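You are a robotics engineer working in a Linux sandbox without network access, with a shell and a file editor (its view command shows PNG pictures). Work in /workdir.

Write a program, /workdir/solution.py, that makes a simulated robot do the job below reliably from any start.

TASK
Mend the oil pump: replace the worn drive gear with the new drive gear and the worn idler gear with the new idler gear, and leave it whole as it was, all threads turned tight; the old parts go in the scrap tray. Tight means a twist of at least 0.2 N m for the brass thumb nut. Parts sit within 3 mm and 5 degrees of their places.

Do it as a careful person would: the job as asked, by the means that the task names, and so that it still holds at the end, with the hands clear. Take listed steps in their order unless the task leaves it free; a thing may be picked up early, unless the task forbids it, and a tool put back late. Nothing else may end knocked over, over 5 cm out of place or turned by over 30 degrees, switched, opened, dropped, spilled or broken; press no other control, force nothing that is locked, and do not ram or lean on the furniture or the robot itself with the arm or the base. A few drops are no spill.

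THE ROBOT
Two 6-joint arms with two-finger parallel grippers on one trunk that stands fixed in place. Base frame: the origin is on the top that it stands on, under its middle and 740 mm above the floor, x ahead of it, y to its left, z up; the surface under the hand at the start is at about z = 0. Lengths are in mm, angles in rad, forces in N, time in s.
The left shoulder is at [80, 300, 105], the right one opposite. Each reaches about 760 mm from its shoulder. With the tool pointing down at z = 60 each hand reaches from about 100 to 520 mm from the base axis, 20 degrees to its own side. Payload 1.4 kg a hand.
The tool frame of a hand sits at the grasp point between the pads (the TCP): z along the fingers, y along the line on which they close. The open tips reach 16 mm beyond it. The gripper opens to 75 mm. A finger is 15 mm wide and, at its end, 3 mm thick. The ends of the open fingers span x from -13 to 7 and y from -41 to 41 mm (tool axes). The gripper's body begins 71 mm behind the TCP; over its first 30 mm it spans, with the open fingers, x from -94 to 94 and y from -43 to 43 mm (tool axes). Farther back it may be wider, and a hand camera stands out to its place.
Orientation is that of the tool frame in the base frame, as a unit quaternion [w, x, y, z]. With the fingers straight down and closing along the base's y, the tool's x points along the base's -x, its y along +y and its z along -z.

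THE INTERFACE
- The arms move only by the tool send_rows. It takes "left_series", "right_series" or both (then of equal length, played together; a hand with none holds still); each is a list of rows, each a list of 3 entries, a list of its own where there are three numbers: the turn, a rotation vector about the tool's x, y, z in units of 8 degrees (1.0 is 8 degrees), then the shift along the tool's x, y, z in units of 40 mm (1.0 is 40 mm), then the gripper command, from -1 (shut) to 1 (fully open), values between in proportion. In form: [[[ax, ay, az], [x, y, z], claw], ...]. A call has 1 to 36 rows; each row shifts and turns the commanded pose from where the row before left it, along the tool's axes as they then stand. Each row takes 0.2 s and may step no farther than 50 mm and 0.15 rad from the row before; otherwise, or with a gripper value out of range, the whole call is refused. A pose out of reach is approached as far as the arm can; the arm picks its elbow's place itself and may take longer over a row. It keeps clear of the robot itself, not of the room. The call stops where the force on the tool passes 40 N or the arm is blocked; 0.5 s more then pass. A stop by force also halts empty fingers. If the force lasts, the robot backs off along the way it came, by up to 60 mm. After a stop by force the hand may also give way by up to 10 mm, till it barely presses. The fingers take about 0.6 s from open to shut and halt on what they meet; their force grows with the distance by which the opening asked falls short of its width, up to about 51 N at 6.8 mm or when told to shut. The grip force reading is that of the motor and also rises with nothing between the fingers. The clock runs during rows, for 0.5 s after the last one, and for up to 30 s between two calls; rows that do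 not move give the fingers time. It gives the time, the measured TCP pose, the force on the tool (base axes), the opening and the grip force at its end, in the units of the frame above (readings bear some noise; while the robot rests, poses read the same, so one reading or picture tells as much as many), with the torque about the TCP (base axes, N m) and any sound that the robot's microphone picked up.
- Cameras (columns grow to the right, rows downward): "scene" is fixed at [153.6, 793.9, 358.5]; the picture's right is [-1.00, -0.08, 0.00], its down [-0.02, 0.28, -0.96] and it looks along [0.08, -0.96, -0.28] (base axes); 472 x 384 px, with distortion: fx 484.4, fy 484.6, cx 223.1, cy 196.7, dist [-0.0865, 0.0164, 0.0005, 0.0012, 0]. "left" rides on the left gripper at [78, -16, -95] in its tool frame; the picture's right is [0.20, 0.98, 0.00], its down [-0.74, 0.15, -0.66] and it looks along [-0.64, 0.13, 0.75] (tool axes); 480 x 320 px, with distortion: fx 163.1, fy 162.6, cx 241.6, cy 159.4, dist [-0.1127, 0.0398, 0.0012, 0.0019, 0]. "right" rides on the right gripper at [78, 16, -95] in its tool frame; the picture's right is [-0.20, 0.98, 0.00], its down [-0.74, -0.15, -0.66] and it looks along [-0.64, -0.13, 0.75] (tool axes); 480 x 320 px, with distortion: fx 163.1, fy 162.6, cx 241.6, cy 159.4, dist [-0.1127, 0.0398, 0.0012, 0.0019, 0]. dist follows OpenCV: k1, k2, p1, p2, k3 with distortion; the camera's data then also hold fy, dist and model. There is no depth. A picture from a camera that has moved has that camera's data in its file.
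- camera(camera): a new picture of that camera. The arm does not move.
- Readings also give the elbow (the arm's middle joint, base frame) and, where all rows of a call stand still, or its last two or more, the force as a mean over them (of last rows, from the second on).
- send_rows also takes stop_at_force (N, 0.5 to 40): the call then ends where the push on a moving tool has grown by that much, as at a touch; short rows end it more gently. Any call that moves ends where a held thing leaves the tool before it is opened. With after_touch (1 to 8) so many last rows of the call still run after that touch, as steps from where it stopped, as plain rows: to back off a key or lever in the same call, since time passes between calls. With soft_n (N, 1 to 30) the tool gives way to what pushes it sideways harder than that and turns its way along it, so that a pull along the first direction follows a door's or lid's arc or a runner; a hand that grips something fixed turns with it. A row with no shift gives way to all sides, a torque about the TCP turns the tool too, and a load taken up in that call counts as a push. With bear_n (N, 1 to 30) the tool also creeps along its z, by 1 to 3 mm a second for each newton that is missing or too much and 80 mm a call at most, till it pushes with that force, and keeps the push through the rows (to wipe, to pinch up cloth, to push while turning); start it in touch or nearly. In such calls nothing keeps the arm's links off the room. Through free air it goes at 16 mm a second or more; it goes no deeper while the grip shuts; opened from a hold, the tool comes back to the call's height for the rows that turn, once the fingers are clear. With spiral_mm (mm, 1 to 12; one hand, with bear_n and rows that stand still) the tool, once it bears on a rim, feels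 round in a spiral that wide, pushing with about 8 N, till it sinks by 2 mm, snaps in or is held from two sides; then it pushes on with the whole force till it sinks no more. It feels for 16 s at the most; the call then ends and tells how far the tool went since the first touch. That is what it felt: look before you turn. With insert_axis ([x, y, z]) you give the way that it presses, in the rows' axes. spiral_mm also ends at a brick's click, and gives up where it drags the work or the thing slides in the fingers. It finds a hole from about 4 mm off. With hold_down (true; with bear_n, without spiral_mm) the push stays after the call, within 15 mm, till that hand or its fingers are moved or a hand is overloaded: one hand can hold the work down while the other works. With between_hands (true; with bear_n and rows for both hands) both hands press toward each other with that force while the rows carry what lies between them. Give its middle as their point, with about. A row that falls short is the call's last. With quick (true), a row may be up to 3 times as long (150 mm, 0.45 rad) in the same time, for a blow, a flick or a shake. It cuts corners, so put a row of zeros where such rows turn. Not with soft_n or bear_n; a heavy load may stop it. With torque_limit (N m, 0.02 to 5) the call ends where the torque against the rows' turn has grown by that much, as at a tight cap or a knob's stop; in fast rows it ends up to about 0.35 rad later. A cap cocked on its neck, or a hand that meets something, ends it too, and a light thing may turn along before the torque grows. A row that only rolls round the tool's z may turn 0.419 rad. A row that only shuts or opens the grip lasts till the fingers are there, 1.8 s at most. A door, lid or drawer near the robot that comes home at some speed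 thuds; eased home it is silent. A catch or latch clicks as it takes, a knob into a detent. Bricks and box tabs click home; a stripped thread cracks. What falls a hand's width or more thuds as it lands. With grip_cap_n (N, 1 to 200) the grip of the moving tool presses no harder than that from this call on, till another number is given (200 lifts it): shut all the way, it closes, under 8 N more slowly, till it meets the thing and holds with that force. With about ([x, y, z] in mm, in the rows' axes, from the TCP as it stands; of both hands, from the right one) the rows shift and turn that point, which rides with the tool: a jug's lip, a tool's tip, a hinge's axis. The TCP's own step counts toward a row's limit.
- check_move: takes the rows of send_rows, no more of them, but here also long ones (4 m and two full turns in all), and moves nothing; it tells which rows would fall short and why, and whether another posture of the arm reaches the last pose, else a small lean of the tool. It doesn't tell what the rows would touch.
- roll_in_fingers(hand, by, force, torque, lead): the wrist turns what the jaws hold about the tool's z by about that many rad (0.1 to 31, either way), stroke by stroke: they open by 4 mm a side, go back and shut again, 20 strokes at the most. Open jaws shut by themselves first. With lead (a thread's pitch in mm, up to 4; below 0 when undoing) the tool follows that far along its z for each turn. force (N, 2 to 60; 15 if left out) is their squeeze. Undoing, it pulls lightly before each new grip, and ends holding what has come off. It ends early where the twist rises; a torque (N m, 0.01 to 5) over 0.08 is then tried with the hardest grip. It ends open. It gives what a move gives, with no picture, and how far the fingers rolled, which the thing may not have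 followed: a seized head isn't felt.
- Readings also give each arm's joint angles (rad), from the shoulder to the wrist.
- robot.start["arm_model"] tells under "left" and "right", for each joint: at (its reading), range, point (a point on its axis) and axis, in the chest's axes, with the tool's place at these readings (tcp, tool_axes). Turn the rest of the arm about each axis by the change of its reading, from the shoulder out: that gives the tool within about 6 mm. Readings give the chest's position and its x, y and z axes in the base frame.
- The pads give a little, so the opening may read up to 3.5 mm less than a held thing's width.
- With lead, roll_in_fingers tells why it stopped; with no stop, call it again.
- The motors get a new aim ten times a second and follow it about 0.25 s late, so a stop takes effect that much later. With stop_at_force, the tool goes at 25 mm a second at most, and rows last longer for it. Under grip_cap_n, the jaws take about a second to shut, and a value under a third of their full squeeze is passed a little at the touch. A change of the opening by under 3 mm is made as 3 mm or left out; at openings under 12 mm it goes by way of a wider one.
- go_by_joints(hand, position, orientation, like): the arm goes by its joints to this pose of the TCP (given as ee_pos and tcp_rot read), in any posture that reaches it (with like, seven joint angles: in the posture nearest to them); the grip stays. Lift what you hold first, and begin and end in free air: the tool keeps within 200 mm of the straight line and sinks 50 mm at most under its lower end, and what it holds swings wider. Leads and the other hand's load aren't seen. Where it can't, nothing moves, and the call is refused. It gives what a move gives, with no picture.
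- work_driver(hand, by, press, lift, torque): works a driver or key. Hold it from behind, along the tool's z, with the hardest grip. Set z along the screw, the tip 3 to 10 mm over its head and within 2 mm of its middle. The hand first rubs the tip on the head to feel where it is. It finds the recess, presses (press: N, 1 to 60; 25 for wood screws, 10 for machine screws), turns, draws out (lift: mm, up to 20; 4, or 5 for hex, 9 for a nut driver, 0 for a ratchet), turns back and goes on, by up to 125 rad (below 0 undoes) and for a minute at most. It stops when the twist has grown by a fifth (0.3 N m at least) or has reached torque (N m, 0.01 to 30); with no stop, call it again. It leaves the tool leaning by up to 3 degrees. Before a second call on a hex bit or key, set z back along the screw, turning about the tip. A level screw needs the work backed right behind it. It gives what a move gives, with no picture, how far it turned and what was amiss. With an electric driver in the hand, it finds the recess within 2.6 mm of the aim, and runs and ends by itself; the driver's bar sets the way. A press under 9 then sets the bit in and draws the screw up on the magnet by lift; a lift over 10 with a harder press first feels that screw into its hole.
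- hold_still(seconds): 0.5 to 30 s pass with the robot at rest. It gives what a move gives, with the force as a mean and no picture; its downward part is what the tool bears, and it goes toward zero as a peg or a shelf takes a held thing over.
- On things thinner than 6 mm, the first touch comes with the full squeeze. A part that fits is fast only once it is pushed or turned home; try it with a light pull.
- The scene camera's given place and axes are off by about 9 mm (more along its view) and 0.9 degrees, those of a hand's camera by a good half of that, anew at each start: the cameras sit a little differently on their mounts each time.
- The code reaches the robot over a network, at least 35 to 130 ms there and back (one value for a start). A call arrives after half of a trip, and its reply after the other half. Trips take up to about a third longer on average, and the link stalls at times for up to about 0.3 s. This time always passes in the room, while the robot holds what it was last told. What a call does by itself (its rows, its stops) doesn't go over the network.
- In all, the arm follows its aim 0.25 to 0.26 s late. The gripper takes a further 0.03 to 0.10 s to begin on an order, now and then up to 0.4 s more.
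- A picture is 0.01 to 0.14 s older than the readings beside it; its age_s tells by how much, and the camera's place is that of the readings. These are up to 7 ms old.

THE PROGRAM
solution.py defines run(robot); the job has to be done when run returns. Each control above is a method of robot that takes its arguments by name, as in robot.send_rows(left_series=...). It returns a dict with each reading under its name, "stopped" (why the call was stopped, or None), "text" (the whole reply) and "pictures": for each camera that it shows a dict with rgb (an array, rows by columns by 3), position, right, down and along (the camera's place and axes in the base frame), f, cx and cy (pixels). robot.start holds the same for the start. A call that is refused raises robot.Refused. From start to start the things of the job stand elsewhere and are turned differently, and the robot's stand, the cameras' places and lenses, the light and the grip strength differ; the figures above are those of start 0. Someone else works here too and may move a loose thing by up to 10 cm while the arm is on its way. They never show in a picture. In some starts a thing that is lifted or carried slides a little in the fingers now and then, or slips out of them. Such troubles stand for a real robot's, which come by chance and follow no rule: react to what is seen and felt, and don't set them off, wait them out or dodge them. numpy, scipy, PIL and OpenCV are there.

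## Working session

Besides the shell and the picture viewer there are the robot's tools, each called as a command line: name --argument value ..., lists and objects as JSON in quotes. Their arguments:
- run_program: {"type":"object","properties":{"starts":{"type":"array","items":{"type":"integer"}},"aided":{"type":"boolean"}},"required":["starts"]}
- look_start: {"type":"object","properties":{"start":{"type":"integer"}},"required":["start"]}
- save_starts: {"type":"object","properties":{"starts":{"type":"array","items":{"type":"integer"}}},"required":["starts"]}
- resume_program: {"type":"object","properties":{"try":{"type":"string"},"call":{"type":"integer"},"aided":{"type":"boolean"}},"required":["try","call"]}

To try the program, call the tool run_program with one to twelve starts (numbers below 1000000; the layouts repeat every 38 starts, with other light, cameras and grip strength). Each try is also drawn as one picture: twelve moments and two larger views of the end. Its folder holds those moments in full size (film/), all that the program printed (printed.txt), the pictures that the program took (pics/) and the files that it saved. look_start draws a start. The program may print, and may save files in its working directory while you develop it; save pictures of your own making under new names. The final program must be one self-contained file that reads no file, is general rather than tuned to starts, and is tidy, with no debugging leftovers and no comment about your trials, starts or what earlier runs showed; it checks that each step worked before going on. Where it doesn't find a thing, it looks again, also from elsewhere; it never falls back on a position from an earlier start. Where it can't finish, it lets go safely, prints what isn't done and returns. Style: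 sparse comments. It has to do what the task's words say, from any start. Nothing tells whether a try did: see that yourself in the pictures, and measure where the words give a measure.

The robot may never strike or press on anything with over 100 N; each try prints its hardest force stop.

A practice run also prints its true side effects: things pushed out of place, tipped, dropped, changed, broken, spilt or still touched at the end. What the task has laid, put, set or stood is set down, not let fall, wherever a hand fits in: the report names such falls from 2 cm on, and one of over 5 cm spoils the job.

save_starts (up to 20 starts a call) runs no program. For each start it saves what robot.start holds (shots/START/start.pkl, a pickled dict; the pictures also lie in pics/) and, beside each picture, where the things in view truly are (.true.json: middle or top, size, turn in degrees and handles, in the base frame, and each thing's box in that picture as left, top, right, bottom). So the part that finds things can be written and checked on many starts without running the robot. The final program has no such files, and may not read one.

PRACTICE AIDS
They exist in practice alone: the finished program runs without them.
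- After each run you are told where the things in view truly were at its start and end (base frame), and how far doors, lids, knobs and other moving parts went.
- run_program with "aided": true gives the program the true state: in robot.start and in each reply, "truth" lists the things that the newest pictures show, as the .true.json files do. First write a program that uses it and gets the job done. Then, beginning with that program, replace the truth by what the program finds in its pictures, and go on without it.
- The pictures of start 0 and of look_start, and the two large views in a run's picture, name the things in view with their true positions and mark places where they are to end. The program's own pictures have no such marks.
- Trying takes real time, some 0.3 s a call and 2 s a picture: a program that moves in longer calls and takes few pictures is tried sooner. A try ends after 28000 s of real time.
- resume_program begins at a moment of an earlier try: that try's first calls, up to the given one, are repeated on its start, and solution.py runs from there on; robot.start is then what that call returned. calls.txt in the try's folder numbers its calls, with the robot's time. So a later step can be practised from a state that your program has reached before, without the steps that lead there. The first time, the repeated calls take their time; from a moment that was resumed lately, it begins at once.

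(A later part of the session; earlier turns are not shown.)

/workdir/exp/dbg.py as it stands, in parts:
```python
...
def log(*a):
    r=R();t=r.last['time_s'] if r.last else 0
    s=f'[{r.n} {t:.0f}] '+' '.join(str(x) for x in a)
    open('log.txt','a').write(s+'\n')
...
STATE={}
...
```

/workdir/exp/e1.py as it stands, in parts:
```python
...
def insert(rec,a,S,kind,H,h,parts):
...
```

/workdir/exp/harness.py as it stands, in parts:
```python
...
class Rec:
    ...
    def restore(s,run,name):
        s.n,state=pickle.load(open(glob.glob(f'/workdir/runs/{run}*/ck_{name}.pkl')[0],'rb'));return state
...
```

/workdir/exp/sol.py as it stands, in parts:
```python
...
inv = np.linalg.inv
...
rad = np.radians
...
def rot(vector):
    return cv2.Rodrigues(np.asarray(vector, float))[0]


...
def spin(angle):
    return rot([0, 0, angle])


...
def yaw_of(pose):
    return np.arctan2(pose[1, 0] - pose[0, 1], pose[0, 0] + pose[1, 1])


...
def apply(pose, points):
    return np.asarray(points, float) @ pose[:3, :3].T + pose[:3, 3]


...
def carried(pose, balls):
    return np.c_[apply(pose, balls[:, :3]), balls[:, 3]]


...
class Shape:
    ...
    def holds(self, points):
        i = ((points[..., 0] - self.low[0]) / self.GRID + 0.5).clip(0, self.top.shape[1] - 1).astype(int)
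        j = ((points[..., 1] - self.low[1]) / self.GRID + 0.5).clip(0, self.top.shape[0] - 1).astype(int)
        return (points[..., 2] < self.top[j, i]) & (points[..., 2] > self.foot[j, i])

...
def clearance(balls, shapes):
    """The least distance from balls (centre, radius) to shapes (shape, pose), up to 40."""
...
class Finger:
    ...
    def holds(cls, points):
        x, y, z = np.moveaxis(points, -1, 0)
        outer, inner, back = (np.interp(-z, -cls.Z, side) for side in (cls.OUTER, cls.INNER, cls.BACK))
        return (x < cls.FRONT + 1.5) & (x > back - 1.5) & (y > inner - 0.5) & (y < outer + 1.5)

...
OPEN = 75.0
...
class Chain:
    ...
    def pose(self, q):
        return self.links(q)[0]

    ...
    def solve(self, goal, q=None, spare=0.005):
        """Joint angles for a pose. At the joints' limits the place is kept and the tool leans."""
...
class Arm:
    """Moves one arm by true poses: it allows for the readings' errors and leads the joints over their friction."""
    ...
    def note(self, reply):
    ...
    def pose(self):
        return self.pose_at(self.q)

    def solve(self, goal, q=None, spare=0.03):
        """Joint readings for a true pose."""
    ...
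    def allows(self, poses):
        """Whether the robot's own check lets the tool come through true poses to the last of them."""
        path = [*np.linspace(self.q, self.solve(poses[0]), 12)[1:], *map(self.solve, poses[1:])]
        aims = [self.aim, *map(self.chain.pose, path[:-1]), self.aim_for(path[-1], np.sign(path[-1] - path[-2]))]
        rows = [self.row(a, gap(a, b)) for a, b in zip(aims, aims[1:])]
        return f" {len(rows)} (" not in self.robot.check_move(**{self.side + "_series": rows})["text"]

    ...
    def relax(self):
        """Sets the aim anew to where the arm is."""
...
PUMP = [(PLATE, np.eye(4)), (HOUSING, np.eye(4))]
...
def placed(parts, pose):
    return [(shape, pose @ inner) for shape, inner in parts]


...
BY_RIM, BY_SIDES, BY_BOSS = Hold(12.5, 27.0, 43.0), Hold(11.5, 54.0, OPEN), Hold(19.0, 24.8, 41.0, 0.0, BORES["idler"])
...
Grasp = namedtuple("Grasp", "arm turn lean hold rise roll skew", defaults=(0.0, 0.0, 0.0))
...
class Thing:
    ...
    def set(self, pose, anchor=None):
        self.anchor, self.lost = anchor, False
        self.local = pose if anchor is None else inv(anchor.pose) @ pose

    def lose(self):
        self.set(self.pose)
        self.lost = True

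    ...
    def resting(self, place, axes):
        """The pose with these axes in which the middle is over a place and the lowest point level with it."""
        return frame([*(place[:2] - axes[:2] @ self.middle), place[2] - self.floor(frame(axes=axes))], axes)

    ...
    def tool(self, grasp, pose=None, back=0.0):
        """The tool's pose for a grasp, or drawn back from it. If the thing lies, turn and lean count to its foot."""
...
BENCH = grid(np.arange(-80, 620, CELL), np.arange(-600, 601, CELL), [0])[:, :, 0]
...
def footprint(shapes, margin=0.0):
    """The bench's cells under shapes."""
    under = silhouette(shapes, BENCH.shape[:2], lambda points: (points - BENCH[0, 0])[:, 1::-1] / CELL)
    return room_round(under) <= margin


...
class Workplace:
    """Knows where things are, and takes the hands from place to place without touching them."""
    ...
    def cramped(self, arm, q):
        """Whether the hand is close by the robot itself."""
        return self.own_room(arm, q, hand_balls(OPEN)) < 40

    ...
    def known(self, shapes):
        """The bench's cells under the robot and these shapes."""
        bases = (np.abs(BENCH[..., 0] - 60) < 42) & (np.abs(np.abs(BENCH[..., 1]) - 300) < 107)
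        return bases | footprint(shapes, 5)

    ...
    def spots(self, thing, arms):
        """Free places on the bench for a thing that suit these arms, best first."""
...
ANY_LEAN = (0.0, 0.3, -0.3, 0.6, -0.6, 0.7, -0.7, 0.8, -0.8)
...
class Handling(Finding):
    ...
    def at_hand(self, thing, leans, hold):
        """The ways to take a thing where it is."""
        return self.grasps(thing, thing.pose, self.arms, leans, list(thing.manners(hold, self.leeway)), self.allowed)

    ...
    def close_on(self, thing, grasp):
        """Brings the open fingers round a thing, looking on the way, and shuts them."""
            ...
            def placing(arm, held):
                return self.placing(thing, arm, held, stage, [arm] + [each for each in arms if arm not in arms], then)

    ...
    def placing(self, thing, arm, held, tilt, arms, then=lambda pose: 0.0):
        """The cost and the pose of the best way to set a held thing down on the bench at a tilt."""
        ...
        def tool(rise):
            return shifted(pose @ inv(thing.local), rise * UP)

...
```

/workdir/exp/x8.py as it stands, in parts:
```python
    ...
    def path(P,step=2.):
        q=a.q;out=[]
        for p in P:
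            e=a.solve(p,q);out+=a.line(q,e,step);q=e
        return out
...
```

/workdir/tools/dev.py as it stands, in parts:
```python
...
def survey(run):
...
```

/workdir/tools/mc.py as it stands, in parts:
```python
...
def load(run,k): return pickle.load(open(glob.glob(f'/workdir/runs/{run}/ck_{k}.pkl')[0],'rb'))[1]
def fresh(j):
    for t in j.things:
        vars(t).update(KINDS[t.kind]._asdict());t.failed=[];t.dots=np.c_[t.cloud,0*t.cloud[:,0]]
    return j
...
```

```bash
cd /workdir && cat src/d_arm.py
```

```text
# ---------------------------------------------------------------- arms

SIDES = ("left", "right")
JOINTS = [0, 1, 3, 4, 5, 6]
DOWN = np.diag([-1.0, 1.0, -1.0])
OPEN = 75.0


def pointing(place, heading, lean=0.0):
    """A tool pose with the fingers down, the camera looking toward heading, the fingers leaning that way."""
    return frame(place, spin(heading) @ rot([0, -lean, 0]) @ DOWN)


class Chain:
    """An arm's joints."""

    def __init__(self, model, chest):
        self.rest, self.limits = np.array(model["at"])[JOINTS], np.array(model["range"])[JOINTS].T
        self.points, self.axes = np.array(model["point"])[JOINTS] + chest, unit(np.array(model["axis"])[JOINTS])
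        u, _, v = np.linalg.svd(np.array(model["tool_axes"]).T)
        self.tool = frame(np.add(model["tcp"], chest), u @ v)
        self.foot = self.points[0] * [1, 1, 0]

    def links(self, q):
        """The tool's pose, and a point on and the direction of each joint's axis."""
        turned, moved, points, axes = np.eye(3), np.zeros(3), np.empty((6, 3)), np.empty((6, 3))
        for i, angle in enumerate(q - self.rest):
            points[i], axes[i] = turned @ self.points[i] + moved, turned @ self.axes[i]
            turned = turned @ rot(self.axes[i] * angle)
            moved = points[i] - turned @ self.points[i]
        return frame(moved, turned) @ self.tool, points, axes

    def pose(self, q):
        return self.links(q)[0]

    def jacobian(self, q):
        pose, points, axes = self.links(q)
        return pose, np.vstack([np.cross(axes, pose[:3, 3] - points).T, axes.T])

    def seed(self, goal):
        wrist = apply(goal, apply(inv(self.tool), self.points[5])) - self.foot
        tool = self.points[5] - self.foot
        q = np.array([self.rest[0], 0.3, 1.4, 1.3, np.pi / 2, 0.0])
        q[0] += self.axes[0, 2] * wrap(np.arctan2(wrist[1], wrist[0]) - np.arctan2(tool[1], tool[0]))
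        pose, _, axes = self.links(q)
        q[5] = axes[5, 2] * wrap(np.arctan2(*goal[1::-1, 1]) - np.arctan2(*pose[1::-1, 1]))
        return q

    def solve(self, goal, q=None, spare=0.005):
        """Joint angles for a pose. At the joints' limits the place is kept and the tool leans."""
        low, high = self.limits[0] + spare, self.limits[1] - spare
        q = (self.seed(goal) if q is None else q).clip(low, high)
        weights = np.array([1, 1, 1, 20, 20, 20.0])
        for _ in range(40):
            pose, jacobian = self.jacobian(q)
            error, jacobian, free = gap(pose, goal) * weights, jacobian * weights[:, None], np.ones(6, bool)
            for _ in range(3):
                part = jacobian * free
                step = np.linalg.solve(part.T @ part + 0.5 * np.eye(6), part.T @ error)
                stuck = ((q <= low) & (step < 0)) | ((q >= high) & (step > 0))
                if not stuck.any():
                    break
                free &= ~stuck
            size = np.abs(step).max()
            q = (q + step * min(1, 0.3 / max(size, 1e-9))).clip(low, high)
            if size < 1e-4:
                break
        return q


class Shot(Picture):
    """A hand camera's picture. Its pose follows what is known of the arm."""

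    def taken(self, arm):
        self.arm, self.q, self.width = arm, arm.q, arm.width
        return self.refresh()

    def refresh(self):
        self.tool = self.arm.pose_at(self.q)
        self.pose = self.tool @ self.arm.mount
        self.hand = [(Finger, self.tool @ at) for at in Finger.poses(self.width)]
        return self


class Arm:
    """Moves one arm by true poses: it allows for the readings' errors and leads the joints over their friction."""

    DRAG = np.array([9, 4, 19, 27, 23, 21]) * 1e-3
    DRAG_BY_REACH = np.array([0, 7e-5, 0, 0, 0, 0])
    STIFFNESS = 85e3

    def __init__(self, robot, side):
        self.robot, self.side = robot, side
        self.chain = Chain(robot.start["arm_model"][side], np.array(robot.start["chest position"]))
        self.errors = np.zeros(6)
        self.tool_error = np.eye(4)
        self.trim, self.load = np.zeros((2, 6)), 0.0
        self.opening = OPEN
        self.q = self.chain.rest
        self.note(robot.start)
        self.aim = self.origin = self.chain.pose(self.q)
        self.goal = self.q
        self.given_mount = inv(self.aim) @ Picture(robot.start["pictures"][side]).pose
        self.mount = self.given_mount

    def note(self, reply):
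        self.reply = reply
        w, x, y, z = reply[self.side + "_tcp_rot"]
        read = frame(reply[self.side + "_ee_pos"], Rotation.from_quat([x, y, z, w]).as_matrix())
        angles = np.array(reply[self.side + "_joint angles"])[JOINTS]
        self.q = (self.chain.solve(read, angles, -0.1) + angles) / 2
        self.width, self.twist = reply[self.side + "_width"], reply[self.side + "_torque"][2]
        return reply

    def pose_at(self, q):
        return self.chain.pose(q + self.errors) @ self.tool_error

    @property
    def pose(self):
        return self.pose_at(self.q)

    def solve(self, goal, q=None, spare=0.03):
        """Joint readings for a true pose."""
        q = self.chain.solve(goal @ inv(self.tool_error), None if q is None else q + self.errors, -0.1)
        for _ in range(2):
            read = self.chain.pose(q - self.errors)
            read[:3, 3] += goal[:3, 3] - self.pose_at(q - self.errors)[:3, 3]
            q = self.chain.solve(read, q - self.errors, spare) + self.errors
        return q - self.errors

    def reach(self, points):
        return norm((points - self.chain.foot)[..., :2], axis=-1)

    def bearing(self, point):
        return np.arctan2(*(point - self.chain.foot)[1::-1])

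    def sweep(self, start, end, step):
        """Joint readings along a straight line of the joints."""
        distance = norm(gap(self.chain.pose(start), self.chain.pose(end))[:3])
        count = int(max(1.1 * distance / step, np.abs(end - start).max() / min(0.13, step / 120))) + 1
        return list(np.linspace(start, end, count + 1)[1:])

    def line(self, start, end, step):
        """Joint readings along a straight line of the tool."""
        a, b = self.chain.pose(start)[:3, 3], self.chain.pose(end)[:3, 3]
        count = max(1, int(np.ceil(max(norm(b - a) / step, np.abs(end - start).max() / min(0.13, step / 80)))))
        path = []
        for share in np.arange(1, count) / count:
            q = start + share * (end - start)
            path.append(self.chain.solve(frame(a + share * (b - a), self.chain.pose(q)[:3, :3]), q, 0.02))
        return path + [end]

    def row(self, aim, step):
        shift, turn = step.reshape(2, 3) @ aim[:3, :3]
        return [(turn / rad(8)).round(6).tolist(), (shift / 40).round(6).tolist(), 2 * self.opening / OPEN - 1]

    def allows(self, poses):
        """Whether the robot's own check lets the tool come through true poses to the last of them."""
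        path = [*np.linspace(self.q, self.solve(poses[0]), 12)[1:], *map(self.solve, poses[1:])]
        aims = [self.aim, *map(self.chain.pose, path[:-1]), self.aim_for(path[-1], np.sign(path[-1] - path[-2]))]
        rows = [self.row(a, gap(a, b)) for a, b in zip(aims, aims[1:])]
        return f" {len(rows)} (" not in self.robot.check_move(**{self.side + "_series": rows})["text"]

    def send(self, steps, spare=2, **options):
        """Plays aims (poses) and openings (numbers); spare of them may be out of reach. False if it was stopped."""
        rows, marks, longest = [], [], 3 if options.get("quick") else 1
        for index, aim in enumerate(steps):
            if np.isscalar(aim):
                self.opening, aim = aim, self.aim
            step = gap(self.aim, aim)
            count = int(max(norm(step[:3]) / 49, norm(step[3:]) / 0.147) / longest) + 1
            for _ in range(count):
                rows.append(self.row(self.aim, step / count))
                marks.append((steps[index + 1:], self.opening))
                self.aim = nudged(self.aim, step / count)
        for first in range(0, len(rows), 36):
            reply = self.note(self.robot.send_rows(**{self.side + "_series": rows[first:first + 36]}, **options))
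            short = re.search(r"out of reach\D*(\d+)", reply["text"])
            if reply["stopped"] or short:
                self.aim = self.chain.pose(self.q)
                self.relax()
                self.reply = reply
                if reply["stopped"] or not spare:
                    return False
                rest, self.opening = marks[first + int(short[1]) - 1]
                return bool(rest) and self.send(rest, spare - 1, **options)
        return True

    def aim_for(self, q, way=np.zeros(6)):
        """The aim that brings joints moving that way to rest at q."""
        lever = self.chain.jacobian(q)[1][2]
        lead = way * (self.DRAG + self.DRAG_BY_REACH * np.abs(lever)) + lever * self.load / self.STIFFNESS
        lead += np.select([way < 0, way > 0], self.trim, self.trim.mean(0))
        return self.chain.pose((q + lead).clip(self.chain.limits[0] + 0.004, self.chain.limits[1] - 0.004))

    def follow(self, path, learn=False, ease=True, **options):
        """Plays joint readings and openings, then eases the aim to where no joint creeps."""
        begin, at, way, steps = self.q, self.q, np.zeros(6), []
        for q in path:
            if np.isscalar(q):
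                steps.append(q)
                continue
            moving = np.abs(q - at) > 0.0012
            way, at, self.goal = np.where(moving, np.sign(q - at), way), np.where(moving, q, at), q
            steps.append(self.aim_for(at, way))
        if ease:
            steps += [steps[-1], self.aim_for(self.goal)]
        done = self.send(steps, **options)
        if done and learn:
            far = np.abs(self.q - begin) > 0.02
            self.trim += 0.15 * (self.goal - self.q).clip(-0.006, 0.006) * np.array([way < 0, way > 0]) * far
        return done

    def through(self, poses, step, start=None):
        """Joint readings along straight lines through true poses."""
        path = [self.q if start is None else start]
        for pose in poses:
            near = norm(gap(self.pose_at(path[-1]), pose)[3:]) < 0.8
            path += self.line(path[-1], self.solve(pose, path[-1] if near else None), step)
        return path[1:]

    def move(self, goal, step=40.0, **options):
        return self.follow(self.through([goal], step), learn=True, **options)

    def press(self, poses, step=2.0, **options):
        """Moves through poses that may lie beyond what the tool touches."""
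        return self.follow(self.through(poses, step), ease=False, **options)

    def settle(self, goal, within, point=(0, 0, 0), rise=6.0):
        """Comes down to a pose until a point of the tool is close. Returns the shift that the goal needed."""
        shift = np.zeros(3)
        for attempt in range(5):
            if attempt:
                shift -= 0.7 * miss.clip(-4, 4)
                self.move(shifted(goal, shift + rise * UP), 8)
            self.move(shifted(goal, shift), 5)
            miss = apply(self.pose, point) - apply(goal, point)
            if norm(miss * [1, 1, 0.5]) < within:
                break
        return shift

    def relax(self):
        """Sets the aim anew to where the arm is."""
        for aim in (self.aim_for(self.q), self.chain.pose(self.q)):
            x, y, z, w = Rotation.from_matrix(aim[:3, :3]).as_quat()
            try:
                self.note(self.robot.go_by_joints(hand=self.side, position=aim[:3, 3].tolist(),
                                                  orientation=[w, x, y, z],
                                                  like=list(self.reply[self.side + "_joint angles"])))
            except self.robot.Refused:
                continue
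            self.aim = aim
            return

    def grip(self, opening, **options):
        return self.send([opening], **options)

    def look(self):
        shot = Shot(self.robot.camera(camera=self.side)["pictures"][self.side])
        self.q = self.chain.solve(shot.pose @ inv(self.given_mount), self.q, -0.1)
        return shot.taken(self)

    def links(self, q, count=6):
        """Balls (centre, radius) round the arm from its foot up to a joint."""
        joints = self.chain.links(q + self.errors)[1][:count]
        return np.vstack([beads(a, b, 45, 45) for a, b in zip([self.chain.foot, *joints], joints)])

    def find_mount(self, openings=(OPEN, 45.0, 20.0)):
        """Finds where the camera truly sits from the fingers in its picture."""
        pictures = []
        for opening in openings:
            self.grip(opening)
            pictures.append((self.look(), self.width))
            pictures[-1][0].pose = self.given_mount
        steps = np.arange(-18, 18.1, 1.5)
        shifts, score = np.array(list(itertools.product(steps, repeat=3))), 0
        for picture, width in pictures:
            edges = Finger.outline(width, picture.eye)[::4]
            normals, pixels = edges.in_picture(picture)[1], picture.project(edges.points + shifts[:, None])
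            light = np.ascontiguousarray(picture.maps[..., 0])
            rise = picture.read(pixels + 2 * normals, light) - picture.read(pixels - 2 * normals, light)
            score += rise.clip(-0.2, 0.4).mean(1)
        views = [(p, lambda pose, p=p, w=w: Finger.outline(w, apply(inv(pose), p.eye))) for p, w in pictures]
        fit = fit_edges(frame(shifts[score.argmax()]), views, spread_of(6, 0.5))
        self.mount = inv(fit.pose) @ self.given_mount
        return fit.support


class Survey:
    """A Kalman filter for the pump's place and both arms' reading errors, fed by fits of the pump.

    Each arm has lasting joint errors, a tool error, and joint errors that hold only near one posture.
    """

    LOCAL = np.array([2.5, 2, 2, 2.5, 2.5, 2.5]) * 1e-3

    def __init__(self, arms, pump, doubt=25.0):
        self.arms = arms
        self.first = {arm: 3 + 18 * i for i, arm in enumerate(arms)}
        self.postures = {arm: arm.q for arm in arms}
        self.state = np.r_[pump[:2, 3], yaw_of(pump), np.zeros(36)]
        one = np.r_[np.full(6, 0.025), 1.0, 1.0, 1.5, 0.005, 0.01, 0.005, self.LOCAL]
        self.spread = np.diag(np.r_[doubt, doubt, doubt / 200, one, one] ** 2)

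    @property
    def pose(self):
        return upright([*self.state[:2], 0], self.state[2])

    def publish(self):
        for arm, i in self.first.items():
            arm.errors = self.state[i:i + 6] + self.state[i + 12:i + 18]
            arm.tool_error = nudged(np.eye(4), self.state[i + 6:i + 12])

    def age(self, arm, q):
        keep = np.exp(-0.02 - norm(q - self.postures[arm]) / 0.7)
        self.postures[arm] = q
        local = np.arange(12, 18) + self.first[arm]
        self.state[local] *= keep
        self.spread[local] *= keep
        self.spread[:, local] *= keep
        self.spread[local, local] += (1 - keep ** 2) * self.LOCAL ** 2
        self.publish()

    def slopes(self, shot):
        """How the pump's apparent pose changes with the state."""
        pose, jacobian = shot.arm.chain.jacobian(shot.q + shot.arm.errors)
        carry = -np.eye(6)
        carry[:3, 3:] = cross_matrix(self.pose[:3, 3] - pose[:3, 3])
        slopes, i = np.zeros((6, len(self.state))), self.first[shot.arm]
        slopes[:, i:i + 18] = carry @ np.c_[jacobian, np.kron(np.eye(2), pose[:3, :3]), jacobian]
        slopes[[0, 1, 5], [0, 1, 2]] = 1
        return slopes

    def sight(self, shot, parts, others=(), least=0.5):
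        """Fits the pump in a shot and learns from it. Returns the share of its edges that were found."""
        self.age(shot.arm, shot.q)
        slopes = self.slopes(shot.refresh())
        expected = slopes @ self.spread @ slopes.T
        doubt, view = np.sqrt(expected.diagonal()[:3].max()), view_of(shot, parts, others)
        guess, reaches = self.pose, (5, 4, 3, 2, 1.5, 1.5)
        if doubt > 2.5:
            guess, reaches = slide(guess, view, min(3 * doubt, 45)), (8, 7, 6) + reaches
        fit = fit_edges(guess, [view], 4 * expected + spread_of(2, 0.5), reaches)
        if fit.count < 80:
            return 0.0
        if fit.support > least:
            gain = self.spread @ slopes.T @ inv(expected + inv(fit.information + inv(spread_of(50, 20))))
            self.state += gain @ gap(self.pose, fit.pose)
            self.spread -= gain @ slopes @ self.spread
            self.spread = (self.spread + self.spread.T) / 2
            self.publish()
            shot.refresh()
        return fit.support

    def seek(self, shot, parts, others):
        """As sight, but if the pump is not where it should be, doubts the arm's errors and looks farther off."""
        support = self.sight(shot, parts, others)
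        if 0 < support <= 0.5:
            spread, joints = self.spread.copy(), np.arange(6) + self.first[shot.arm]
            self.spread[joints, joints] += 0.015 ** 2
            wider = self.sight(shot, parts, others, 0.6)
            if wider > 0.6:
                return wider
            self.spread = spread
        return support
```

```bash
cd /workdir && cat > tools/cc.py <<'EOF'
"""The cover cases that had no grasp, offline."""
from mc import *
Arm.allows=lambda a,p:True;Workplace.use=lambda j,a:None
CASES={'39':('076_start39',4,(367,-175,0),-151,11),'40':('076_start40',10,(141,-452,0),168,180),'44':('076_start44',6,(230,-136,0),-104,180),'43':('076_start43',6,(222,-146,0),-103,180)}
def case(k,dyaw=90):
    run,ck,p,yaw,tilt=CASES[k];j=fresh(load(run,ck));t=j.cover;j.leeway=0
    if k not in('39','44'): t.set(t.resting(np.array(p,float),spin(rad(yaw+dyaw))@rot([0,rad(tilt),0])))
    return j,t
def draw(j,name):
    im=np.zeros(BENCH.shape[:2]+(3,),np.uint8);im[j.plain]=90
    im[j.known(j.fixtures)]=(120,60,60);im[footprint(placed(PUMP[:1],j.survey.pose))]=(0,200,200);im[footprint(placed(PUMP[1:],j.survey.pose))]=(0,120,200)
    for t in j.things: im[footprint(t.shapes)]={'tray':(0,0,200),'cover':(255,255,255),'nut':(0,255,255)}.get(t.kind,(0,255,0))
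    return cv2.resize(im[::-1,::-1],None,fx=2,fy=2,interpolation=cv2.INTER_NEAREST)
if __name__=='__main__':
    ims=[]
    for k in CASES:
        j,t=case(k);ims.append(draw(j,k))
        for lee in (0,24):
            j.leeway=lee;w=j.at_hand(t,ANY_LEAN,t.holds[0]);print(k,t.place,round(np.degrees(np.arctan2(*t.pose[1::-1,1]))),lee,[(round(c,1),g.arm.side,round(g.turn),g.lean,g.hold.width,g.rise) for c,g in w][:6])
    cv2.imwrite('/workdir/view/a.png',np.vstack([np.hstack(ims[:2]),np.hstack(ims[2:])]))
EOF
cd tools && python3 cc.py
```

```text
39 [ 367.3 -175.2   14.3] 29 0 []
39 [ 367.3 -175.2   14.3] 29 24 []
40 [ 141.  -452.     8.2] -12 0 [(np.float64(1.1), 'right', 0, 0.0, np.float64(54.0), 0), (np.float64(1.4), 'right', 0, -0.3, np.float64(54.0), 0), (np.float64(1.6), 'right', 0, 0.3, np.float64(54.0), 0), (np.float64(2.9), 'right', 0, 0.6, np.float64(54.0), 0), (np.float64(4.1), 'right', 0, -0.6, np.float64(54.0), 4)]
40 [ 141.  -452.     8.2] -12 24 [(np.float64(1.1), 'right', 0, 0.0, np.float64(54.0), 0), (np.float64(1.4), 'right', 0, -0.3, np.float64(54.0), 0), (np.float64(1.5), 'right', 0, 0.3, np.float64(54.0), 0), (np.float64(1.7), 'right', 3, -0.3, np.float64(54.0), 0), (np.float64(1.7), 'right', 3, 0.0, np.float64(54.0), 0), (np.float64(2.0), 'right', 0, 0.6, np.float64(54.0), 0)]
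44 [ 230.2 -136.5    7.6] -105 0 []
44 [ 230.2 -136.5    7.6] -105 24 []
43 [ 222.  -146.     8.2] 77 0 [(np.float64(2.3), 'right', 0, 0.6, np.float64(54.0), 0), (np.float64(2.3), 'right', 0, 0.7, np.float64(54.0), 0), (np.float64(2.4), 'right', 0, 0.3, np.float64(54.0), 0), (np.float64(3.5), 'right', 3, -0.6, np.float64(54.0), 0), (np.float64(5.2), 'right', 0, 0.0, np.float64(54.0), 7), (np.float64(7.2), 'left', 3, 0.8, np.float64(54.0), 4)]
43 [ 222.  -146.     8.2] 77 24 [(np.float64(1.8), 'right', 0, 0.3, np.float64(54.0), 0), (np.float64(2.0), 'right', 0, 0.6, np.float64(54.0), 0), (np.float64(2.2), 'right', 0, 0.7, np.float64(54.0), 0), (np.float64(4.6), 'right', 3, -0.6, np.float64(54.0), 4)]
```

View /workdir/view/a.png

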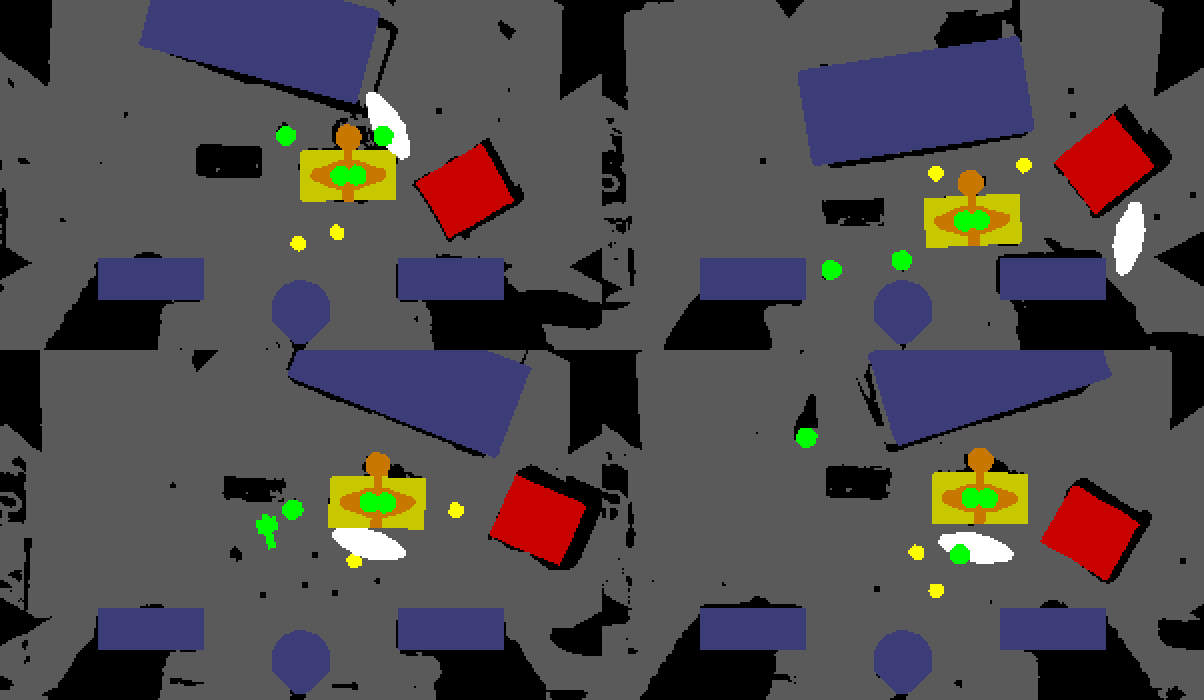

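```bash
cd /workdir/tools && cat > /tmp/c40.py <<'EOF'
import sys;sys.path.insert(0,'/workdir/tools')
from cc import *
j,t=case('40')
for lee in (0,24):
  j.leeway=lee
  for c,g in j.at_hand(t,ANY_LEAN,t.holds[0]):
    held=inv(t.tool(g))@t.pose
    print(lee,g.arm.side,g.turn,g.lean,g.rise,j.cramped(g.arm,g.arm.solve(t.tool(g))),[round(j.placing(t,g.arm,held,s,[g.arm])[0],1) for s in rad(t.stages)])
print(j.spots(t,[j.arms[1]])[0])
for k in ('39','44'):
    j,t=case(k)
    for o in j.things:
        if o is not t and o.anchor is None and o is not j.tray and clearance(carried(o.pose,o.dots),t.shapes)<25: print(k,'near',o.name,clearance(carried(o.pose,o.dots),t.shapes));o.lose()
    for lee in (0,24):
        j.leeway=lee;print(k,lee,[(round(c,1),g.arm.side,round(g.turn),g.lean,g.hold.width,g.rise) for c,g in j.at_hand(t,ANY_LEAN,t.holds[0])][:6])
EOF
python3 /tmp/c40.py; sed -n '1018,1030p;1048,1068p' ../runs/076_start40/calls.txt | cut -c1-150; grep -n "choose" ../runs/076_start40/log.txt | tail -30 | cut -c1-120
```

```text
0 right 0.0 0.0 0 True [inf, inf, np.float64(3.9)]
0 right 0.0 -0.3 0 True [inf, inf, np.float64(4.0)]
0 right 0.0 0.3 0 True [inf, inf, np.float64(4.2)]
0 right 0.0 0.6 0 True [inf, inf, np.float64(4.7)]
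0 right 0.0 -0.6 4 True [inf, inf, np.float64(4.4)]
24 right 0.0 0.0 0 True [inf, inf, np.float64(3.9)]
24 right 0.0 -0.3 0 True [inf, inf, np.float64(4.0)]
24 right 0.0 0.3 0 True [inf, inf, np.float64(4.1)]
24 right 3.141592653589793 -0.3 0 True [inf, inf, np.float64(4.0)]
24 right 3.141592653589793 0.0 0 True [inf, inf, np.float64(3.9)]
24 right 0.0 0.6 0 True [inf, inf, np.float64(4.3)]
24 right 0.0 0.7 0 True [inf, inf, np.float64(4.3)]
24 right 0.0 0.8 0 True [inf, inf, np.float64(4.4)]
24 right 0.0 -0.6 4 True [inf, inf, np.float64(4.1)]
24 right 3.141592653589793 -0.6 7 True [inf, inf, np.float64(4.1)]
[array([160.,   0.,   0.]), array([192.,   0.,   0.]), array([252.,   0.,   0.]), array([ 356., -304.,    0.]), array([ 232., -284.,    0.]), array([ 200., -296.,    0.]), array([ 144., -452.,    0.]), array([ 400., -296.,    0.])]
39 near new idler gear -3.7501056787728118
39 0 [(np.float64(2.3), 'right', 0, 0.3, np.float64(54.0), 0), (np.float64(2.6), 'right', 0, 0.0, np.float64(54.0), 0), (np.float64(2.8), 'right', 0, 0.6, np.float64(54.0), 0), (np.float64(3.0), 'right', 0, 0.7, np.float64(54.0), 0)]
39 24 [(np.float64(2.2), 'right', 0, 0.3, np.float64(54.0), 0), (np.float64(2.6), 'right', 0, 0.6, np.float64(54.0), 0), (np.float64(2.6), 'right', 0, 0.0, np.float64(54.0), 0), (np.float64(2.7), 'right', 0, 0.7, np.float64(54.0), 0)]
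44 near thumb nut 0.16247563053361702
44 0 []
44 24 []
1018 2123.2 s send_rows
1019 2124.0 s send_rows
1020 2124.1 s camera
1021 2138.2 s check_move
1022 2138.3 s check_move
1023 2138.4 s check_move
1024 2138.5 s check_move
1025 2138.6 s check_move
1026 2138.8 s check_move
1027 2138.9 s check_move
1028 2140.1 s send_rows
1029 2141.5 s send_rows
1030 2150.5 s send_rows
1048 2197.8 s send_rows
1049 2198.6 s send_rows
1050 2198.7 s camera
1051 2213.1 s check_move
1052 2213.2 s check_move
1053 2213.3 s check_move
1054 2213.4 s check_move
1055 2213.6 s check_move
1056 2213.7 s check_move
1057 2213.8 s check_move
1058 2213.9 s check_move
1059 2214.1 s check_move
1060 2214.2 s check_move
1061 2214.3 s check_move
1062 2214.4 s check_move
1063 2214.6 s check_move
1064 2214.7 s check_move
1065 2214.8 s check_move
1066 2214.9 s check_move
1067 2216.0 s send_rows
1068 2217.7 s send_rows
182:[558 1094]  choose cover ('left', 3.14, 0.4, 54, 0, 0, 0) 1.0s
195:[589 1160]  choose cover ('left', 3.14, 0.4, 54, 0, 0, 0) 0.5s
207:[640 1251]  choose cover ('right', 0.0, 0.0, 54, 0, 0, 0) 0.1s
218:[695 1346]  choose cover ('right', 0.0, 0.0, 54, 0, 0, 0) 0.0s
232:[766 1493]  choose cover ('right', 0.0, 0.0, 54, 0, 0, 0) 0.0s
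248:[807 1556]  choose cover ('left', 3.14, 0.4, 54, 0, 0, 0) 0.8s
256:[830 1594]  choose cover ('left', 3.14, 0.4, 54, 0, 0, 0) 0.3s
269:[856 1652]  choose cover ('right', 0.0, 0.0, 54, 0, 0, 0) 0.1s
281:[893 1730]  choose cover ('right', 0.0, 0.0, 54, 0, 0, 0) 0.0s
313:[974 2010]  choose cover None 0.0s
314:[974 2010]  choose cover None 0.2s
315:[974 2010]  choose cover ('right', 0.0, -0.3, 54, 0, 0, 0) 0.6s
318:[979 2038]  choose cover None 0.0s
319:[979 2038]  choose cover None 0.2s
320:[979 2038]  choose cover ('right', 0.0, 0.3, 54, 0, 0, 0) 0.5s
332:[1027 2124]  choose cover None 0.0s
333:[1027 2124]  choose cover None 0.1s
334:[1027 2124]  choose cover None 0.1s
339:[1066 2199]  choose cover None 0.0s
340:[1066 2199]  choose cover None 0.1s
341:[1066 2199]  choose cover None 0.2s
346:[1108 2274]  choose cover None 0.0s
347:[1108 2274]  choose cover None 0.1s
348:[1108 2274]  choose cover None 0.1s
353:[1151 2350]  choose cover None 0.0s
354:[1151 2350]  choose cover None 0.1s
355:[1151 2350]  choose cover None 0.1s
360:[1194 2427]  choose cover None 0.0s
361:[1194 2427]  choose cover None 0.1s
362:[1194 2427]  choose cover None 0.1s
```

```bash
cd /workdir && cat tools/build.py && cat > exp/y_allow.py <<'EOF'
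from dbg import *
@guarded
def run(rec):
    j=rec.restore('076_start40',10);STATE['job']=j;rec.last=rec.start
    for a in j.arms: a.note(rec.start);a.aim=a.chain.pose(a.q);a.opening=OPEN;a.load=0.0;a.relax();print(a.side,a.q,a.pose[:3,3])
    j.active=j.arms[1];t=j.cover;t.set(t.resting(np.array([141.,-452,0]),spin(rad(168+90))@rot([0,np.pi,0])));t.failed=[]
    print(len(j.at_hand(t,ANY_LEAN[:3],t.holds[0])))
    for e in [e for e in rec.log if e[1]=='check_move'][:3]: print(e[3]['text'][:900])
    a=j.arms[1];g=Grasp(a,0.0,0.0,BY_SIDES);print(a.solve(t.tool(g)),a.chain.limits)
    try:
        j.close_on(t,g);print('closed',a.width)
    except Trouble as e: print(e)
    print(a.allows([t.tool(g,back=b) for b in (90,45,20,-2)]),rec.log[-1][3]['text'][:600])
EOF
python3 tools/build.py y_allow
```

```text
import glob,sys
src=''.join(open(f).read() for f in sorted(glob.glob('/workdir/src/*.py')))
open('/workdir/exp/sol.py','w').write(src)
if len(sys.argv)>1:
    if sys.argv[1]=='final': open('/workdir/solution.py','w').write(src)
    else: open('/workdir/solution.py','w').write(f"import sys\nsys.path.insert(0,'/workdir/exp')\n"+open(f'/workdir/exp/{sys.argv[1]}.py').read())
```

resume_program --try "076_start40" --call 1019 --aided true

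```text
start 40: the program ran to its end; ended at 2142 s after 15 calls; force stops 0; side effects: pump cover is still touched; picture: runs/077_start40/film.png
truly, at the start (base frame, mm): new drive gear middle [85.0, 141.0, 34.0], turned 33.0 degrees; new idler gear middle [96.0, -9.0, 25.0], turned 140.0 degrees; pump cover middle [170.0, -150.0, 79.0], turned -90.0 degrees; brass thumb nut middle [170.0, -88.0, 95.0], turned -90.0 degrees; brass thumb nut middle [170.0, -212.0, 95.0], turned -90.0 degrees; worn drive gear middle [170.0, -134.0, 69.0], turned -90.0 degrees; scrap tray top [272.0, -419.0, 4.0], turned -53.0 degrees; scrap tray middle [272.0, -419.0, 15.0], turned -53.0 degrees; leaflet middle [408.0, -43.0, 133.0], turned -84.0 degrees
truly, at the end (base frame, mm): new drive gear middle [84.0, 144.0, 34.0], turned 92.0 degrees; new idler gear middle [96.0, -9.0, 25.0], turned 140.0 degrees; pump cover middle [125.0, -463.0, 9.0], turned 168.0 degrees; brass thumb nut middle [318.0, -281.0, 8.0], turned -124.0 degrees; brass thumb nut middle [270.0, -85.0, 8.0], turned -141.0 degrees; worn drive gear middle [170.0, -134.0, 69.0], turned -88.0 degrees; worn idler gear middle [170.0, -166.0, 60.0], turned -72.0 degrees; scrap tray middle [272.0, -419.0, 15.0], turned -53.0 degrees; exhaust valve box middle [-90.0, -550.0, 14.0], turned -96.0 degrees
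left [-0.78 -0.17  1.79  1.5   1.57  0.  ] [166.52 413.5  165.07]
right [-1.51 -0.32  2.14  1.37  1.6   1.09] [ 118.58 -464.25  110.12]
3
every row is in reach
every row is in reach
every row is in reach
[-0.96 -0.17  2.4   0.96  1.61 -0.79] [[-2.58 -1.54  0.03 -1.54  0.03 -2.06]
 [ 3.02  2.06  3.05  1.54  3.11  2.06]]
closed 53.5
True every row is in reach
```

```bash
cd /workdir/tools && cat ed.py && cat > /tmp/c43.py <<'EOF'
import sys;sys.path.insert(0,'/workdir/tools')
from cc import *
j,t=case('43')
print(j.leaflet[0][:3,3],np.degrees(yaw_of(j.leaflet[0])))
for p in [(486,-74,6),(471,-81,12),(470,-82,14),(473,-82,8),(484,-84,4),(452,-44,16),(482,-85,3),(472,-57,4)]: print(p,apply(inv(j.leaflet[0]),p))
EOF
python3 /tmp/c43.py; grep -n "judge.*cover" ../runs/076_start4[024]/log.txt | grep "tilt 1[78]" | awk '{print}' | cut -c20-170 | sort -t' ' -k12 | awk '/spare 0\./' | head -30
```

```text
def sub(p,a,b,n=1):
    p='/workdir/'+p;s=open(p).read();assert s.count(a)>=1,(p,a);open(p,'w').write(s.replace(a,b) if n==0 else s.replace(a,b,n))
def between(p,a,b,new):
    p='/workdir/'+p;s=open(p).read();i=s.index(a);j=s.index(b,i) if b else len(s);open(p,'w').write(s[:i]+new+s[j:])
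[ 480. -208.    0.] 18.0
(486, -74, 6) [ 47.1 125.6   6. ]
(471, -81, 12) [ 30.7 123.6  12. ]
(470, -82, 14) [ 29.4 122.9  14. ]
(473, -82, 8) [ 32.3 122.    8. ]
(484, -84, 4) [ 42.1 116.7   4. ]
(452, -44, 16) [ 24.  164.6  16. ]
(482, -85, 3) [ 39.9 116.4   3. ]
(472, -57, 4) [ 39.1 146.1   4. ]
/log.txt:368:[993 2449]   judge #257 cover [ 228. -172.    0.] 3 10.3s spare 0.45 [0.78 0.78 0.75] [ 230. -136.    8.] tilt 179 [0. 0. 0. 0.]
/log.txt:346:[945 2315]   judge #243 cover [ 232. -152.    0.] 3 10.6s spare 0.47 [0.8  0.79 0.79] [ 230. -137.    8.] tilt 179 [0. 0. 0. 0.]
/log.txt:105:[313 662]   judge #76 cover [ 424. -296.    0.] 3 10.6s spare 0.50 [0.81 0.79 0.86] [ 441. -268.    5.] tilt 180 [0. 0. 0. 0.]
/log.txt:324:[899 2194]   judge #229 cover [ 232. -152.    0.] 3 11.0s spare 0.47 [0.8  0.79 0.78] [ 230. -137.    7.] tilt 179 [0. 0. 0. 0.]
/log.txt:313:[876 2133]   judge #222 cover [ 236. -144.    0.] 3 11.1s spare 0.47 [0.78 0.78 0.81] [ 230. -136.    8.] tilt 179 [0. 0. 0. 0.]
/log.txt:358:[1174 2427]   judge #248 cover [ 132. -444.    0.] 3 11.5s spare 0.46 [0.76 0.75 0.87] [ 142. -452.    6.] tilt 179 [0.16 0.   0.16 0.  ]
/log.txt:301:[853 2071]   judge #215 cover [ 228. -128.    0.] 3 11.6s spare 0.48 [0.83 0.87 0.71] [ 230. -136.    8.] tilt 179 [0. 0. 0. 0.]
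/log.txt:337:[1050 2199]   judge #227 cover [ 132. -448.    0.] 3 11.8s spare 0.46 [0.74 0.76 0.87] [ 141. -452.    6.] tilt 178 [0.14 0.   0.14 0.  ]
/log.txt:351:[1131 2350]   judge #241 cover [ 180. -452.    0.] 3 11.8s spare 0.47 [0.77 0.78 0.87] [ 141. -452.    6.] tilt 179 [0.25 0.   0.25 0.  ]
/log.txt:311:[974 2010]   judge #207 cover [ 308. -212.    0.] 3 12.7s spare 0.45 [0.8  0.68 0.83] [ 305. -210.    8.] tilt 179 [0. 0. 0. 0.]
/log.txt:344:[1089 2274]   judge #234 cover [ 132. -448.    0.] 3 12.8s spare 0.46 [0.74 0.77 0.88] [ 141. -452.    6.] tilt 178 [0.14 0.   0.14 0.  ]
/log.txt:330:[1020 2124]   judge #220 cover [ 180. -452.    0.] 3 14.9s spare 0.49 [0.84 0.76 0.86] [ 141. -452.    6.] tilt 179 [0.13 0.   0.13 0.  ]
/log.txt:335:[922 2255]   judge #236 cover [ 232. -152.    0.] 3 9.1s spare 0.46 [0.78 0.78 0.78] [ 231. -137.    7.] tilt 179 [0. 0. 0. 0.]
/log.txt:357:[969 2382]   judge #250 cover [ 228. -168.    0.] 3 9.6s spare 0.46 [0.79 0.78 0.76] [ 230. -136.    8.] tilt 179 [0. 0. 0. 0.]
/log.txt:102:[304 622]   judge #73 cover [ 312. -168.   69.] 3 10.7s spare 0.02 [0.61 0.71 0.63] [ 320. -142.   59.] tilt 180 [1.61 1.48 1.61 1.48]
/log.txt:296:[944 1863]   judge #198 cover [ 176. -140.   69.] 3 13.6s spare 0.03 [0.74 0.62 0.92] [ 178. -139.   55.] tilt 179 [1.69 1.5  1.69 1.5 ]
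/log.txt:173:[534 1382]   judge #137 cover [252. -96.   0.] 3 10.0s spare 0.46 [0.79 0.75 0.81] [ 236. -103.   15.] tilt 180 [0. 0. 0. 0.]
/log.txt:146:[427 869]   judge #106 cover [172. -52.   0.] 3 10.4s spare 0.00 [0.55 0.57 0.23] [174. -62.   8.] tilt 176 [1.92 0.   1.92 0.  ]
/log.txt:156:[488 1274]   judge #126 cover [168. -72.   0.] 3 10.7s spare 0.47 [0.72 0.85 0.81] [186. -49.   8.] tilt 179 [0. 0. 0. 0.]
/log.txt:224:[654 1637]   judge #167 cover [172. -56.   0.] 3 14.0s spare 0.48 [0.81 0.8  0.8 ] [133. -65.   8.] tilt 179 [0.07 0.   0.07 0.  ]
```

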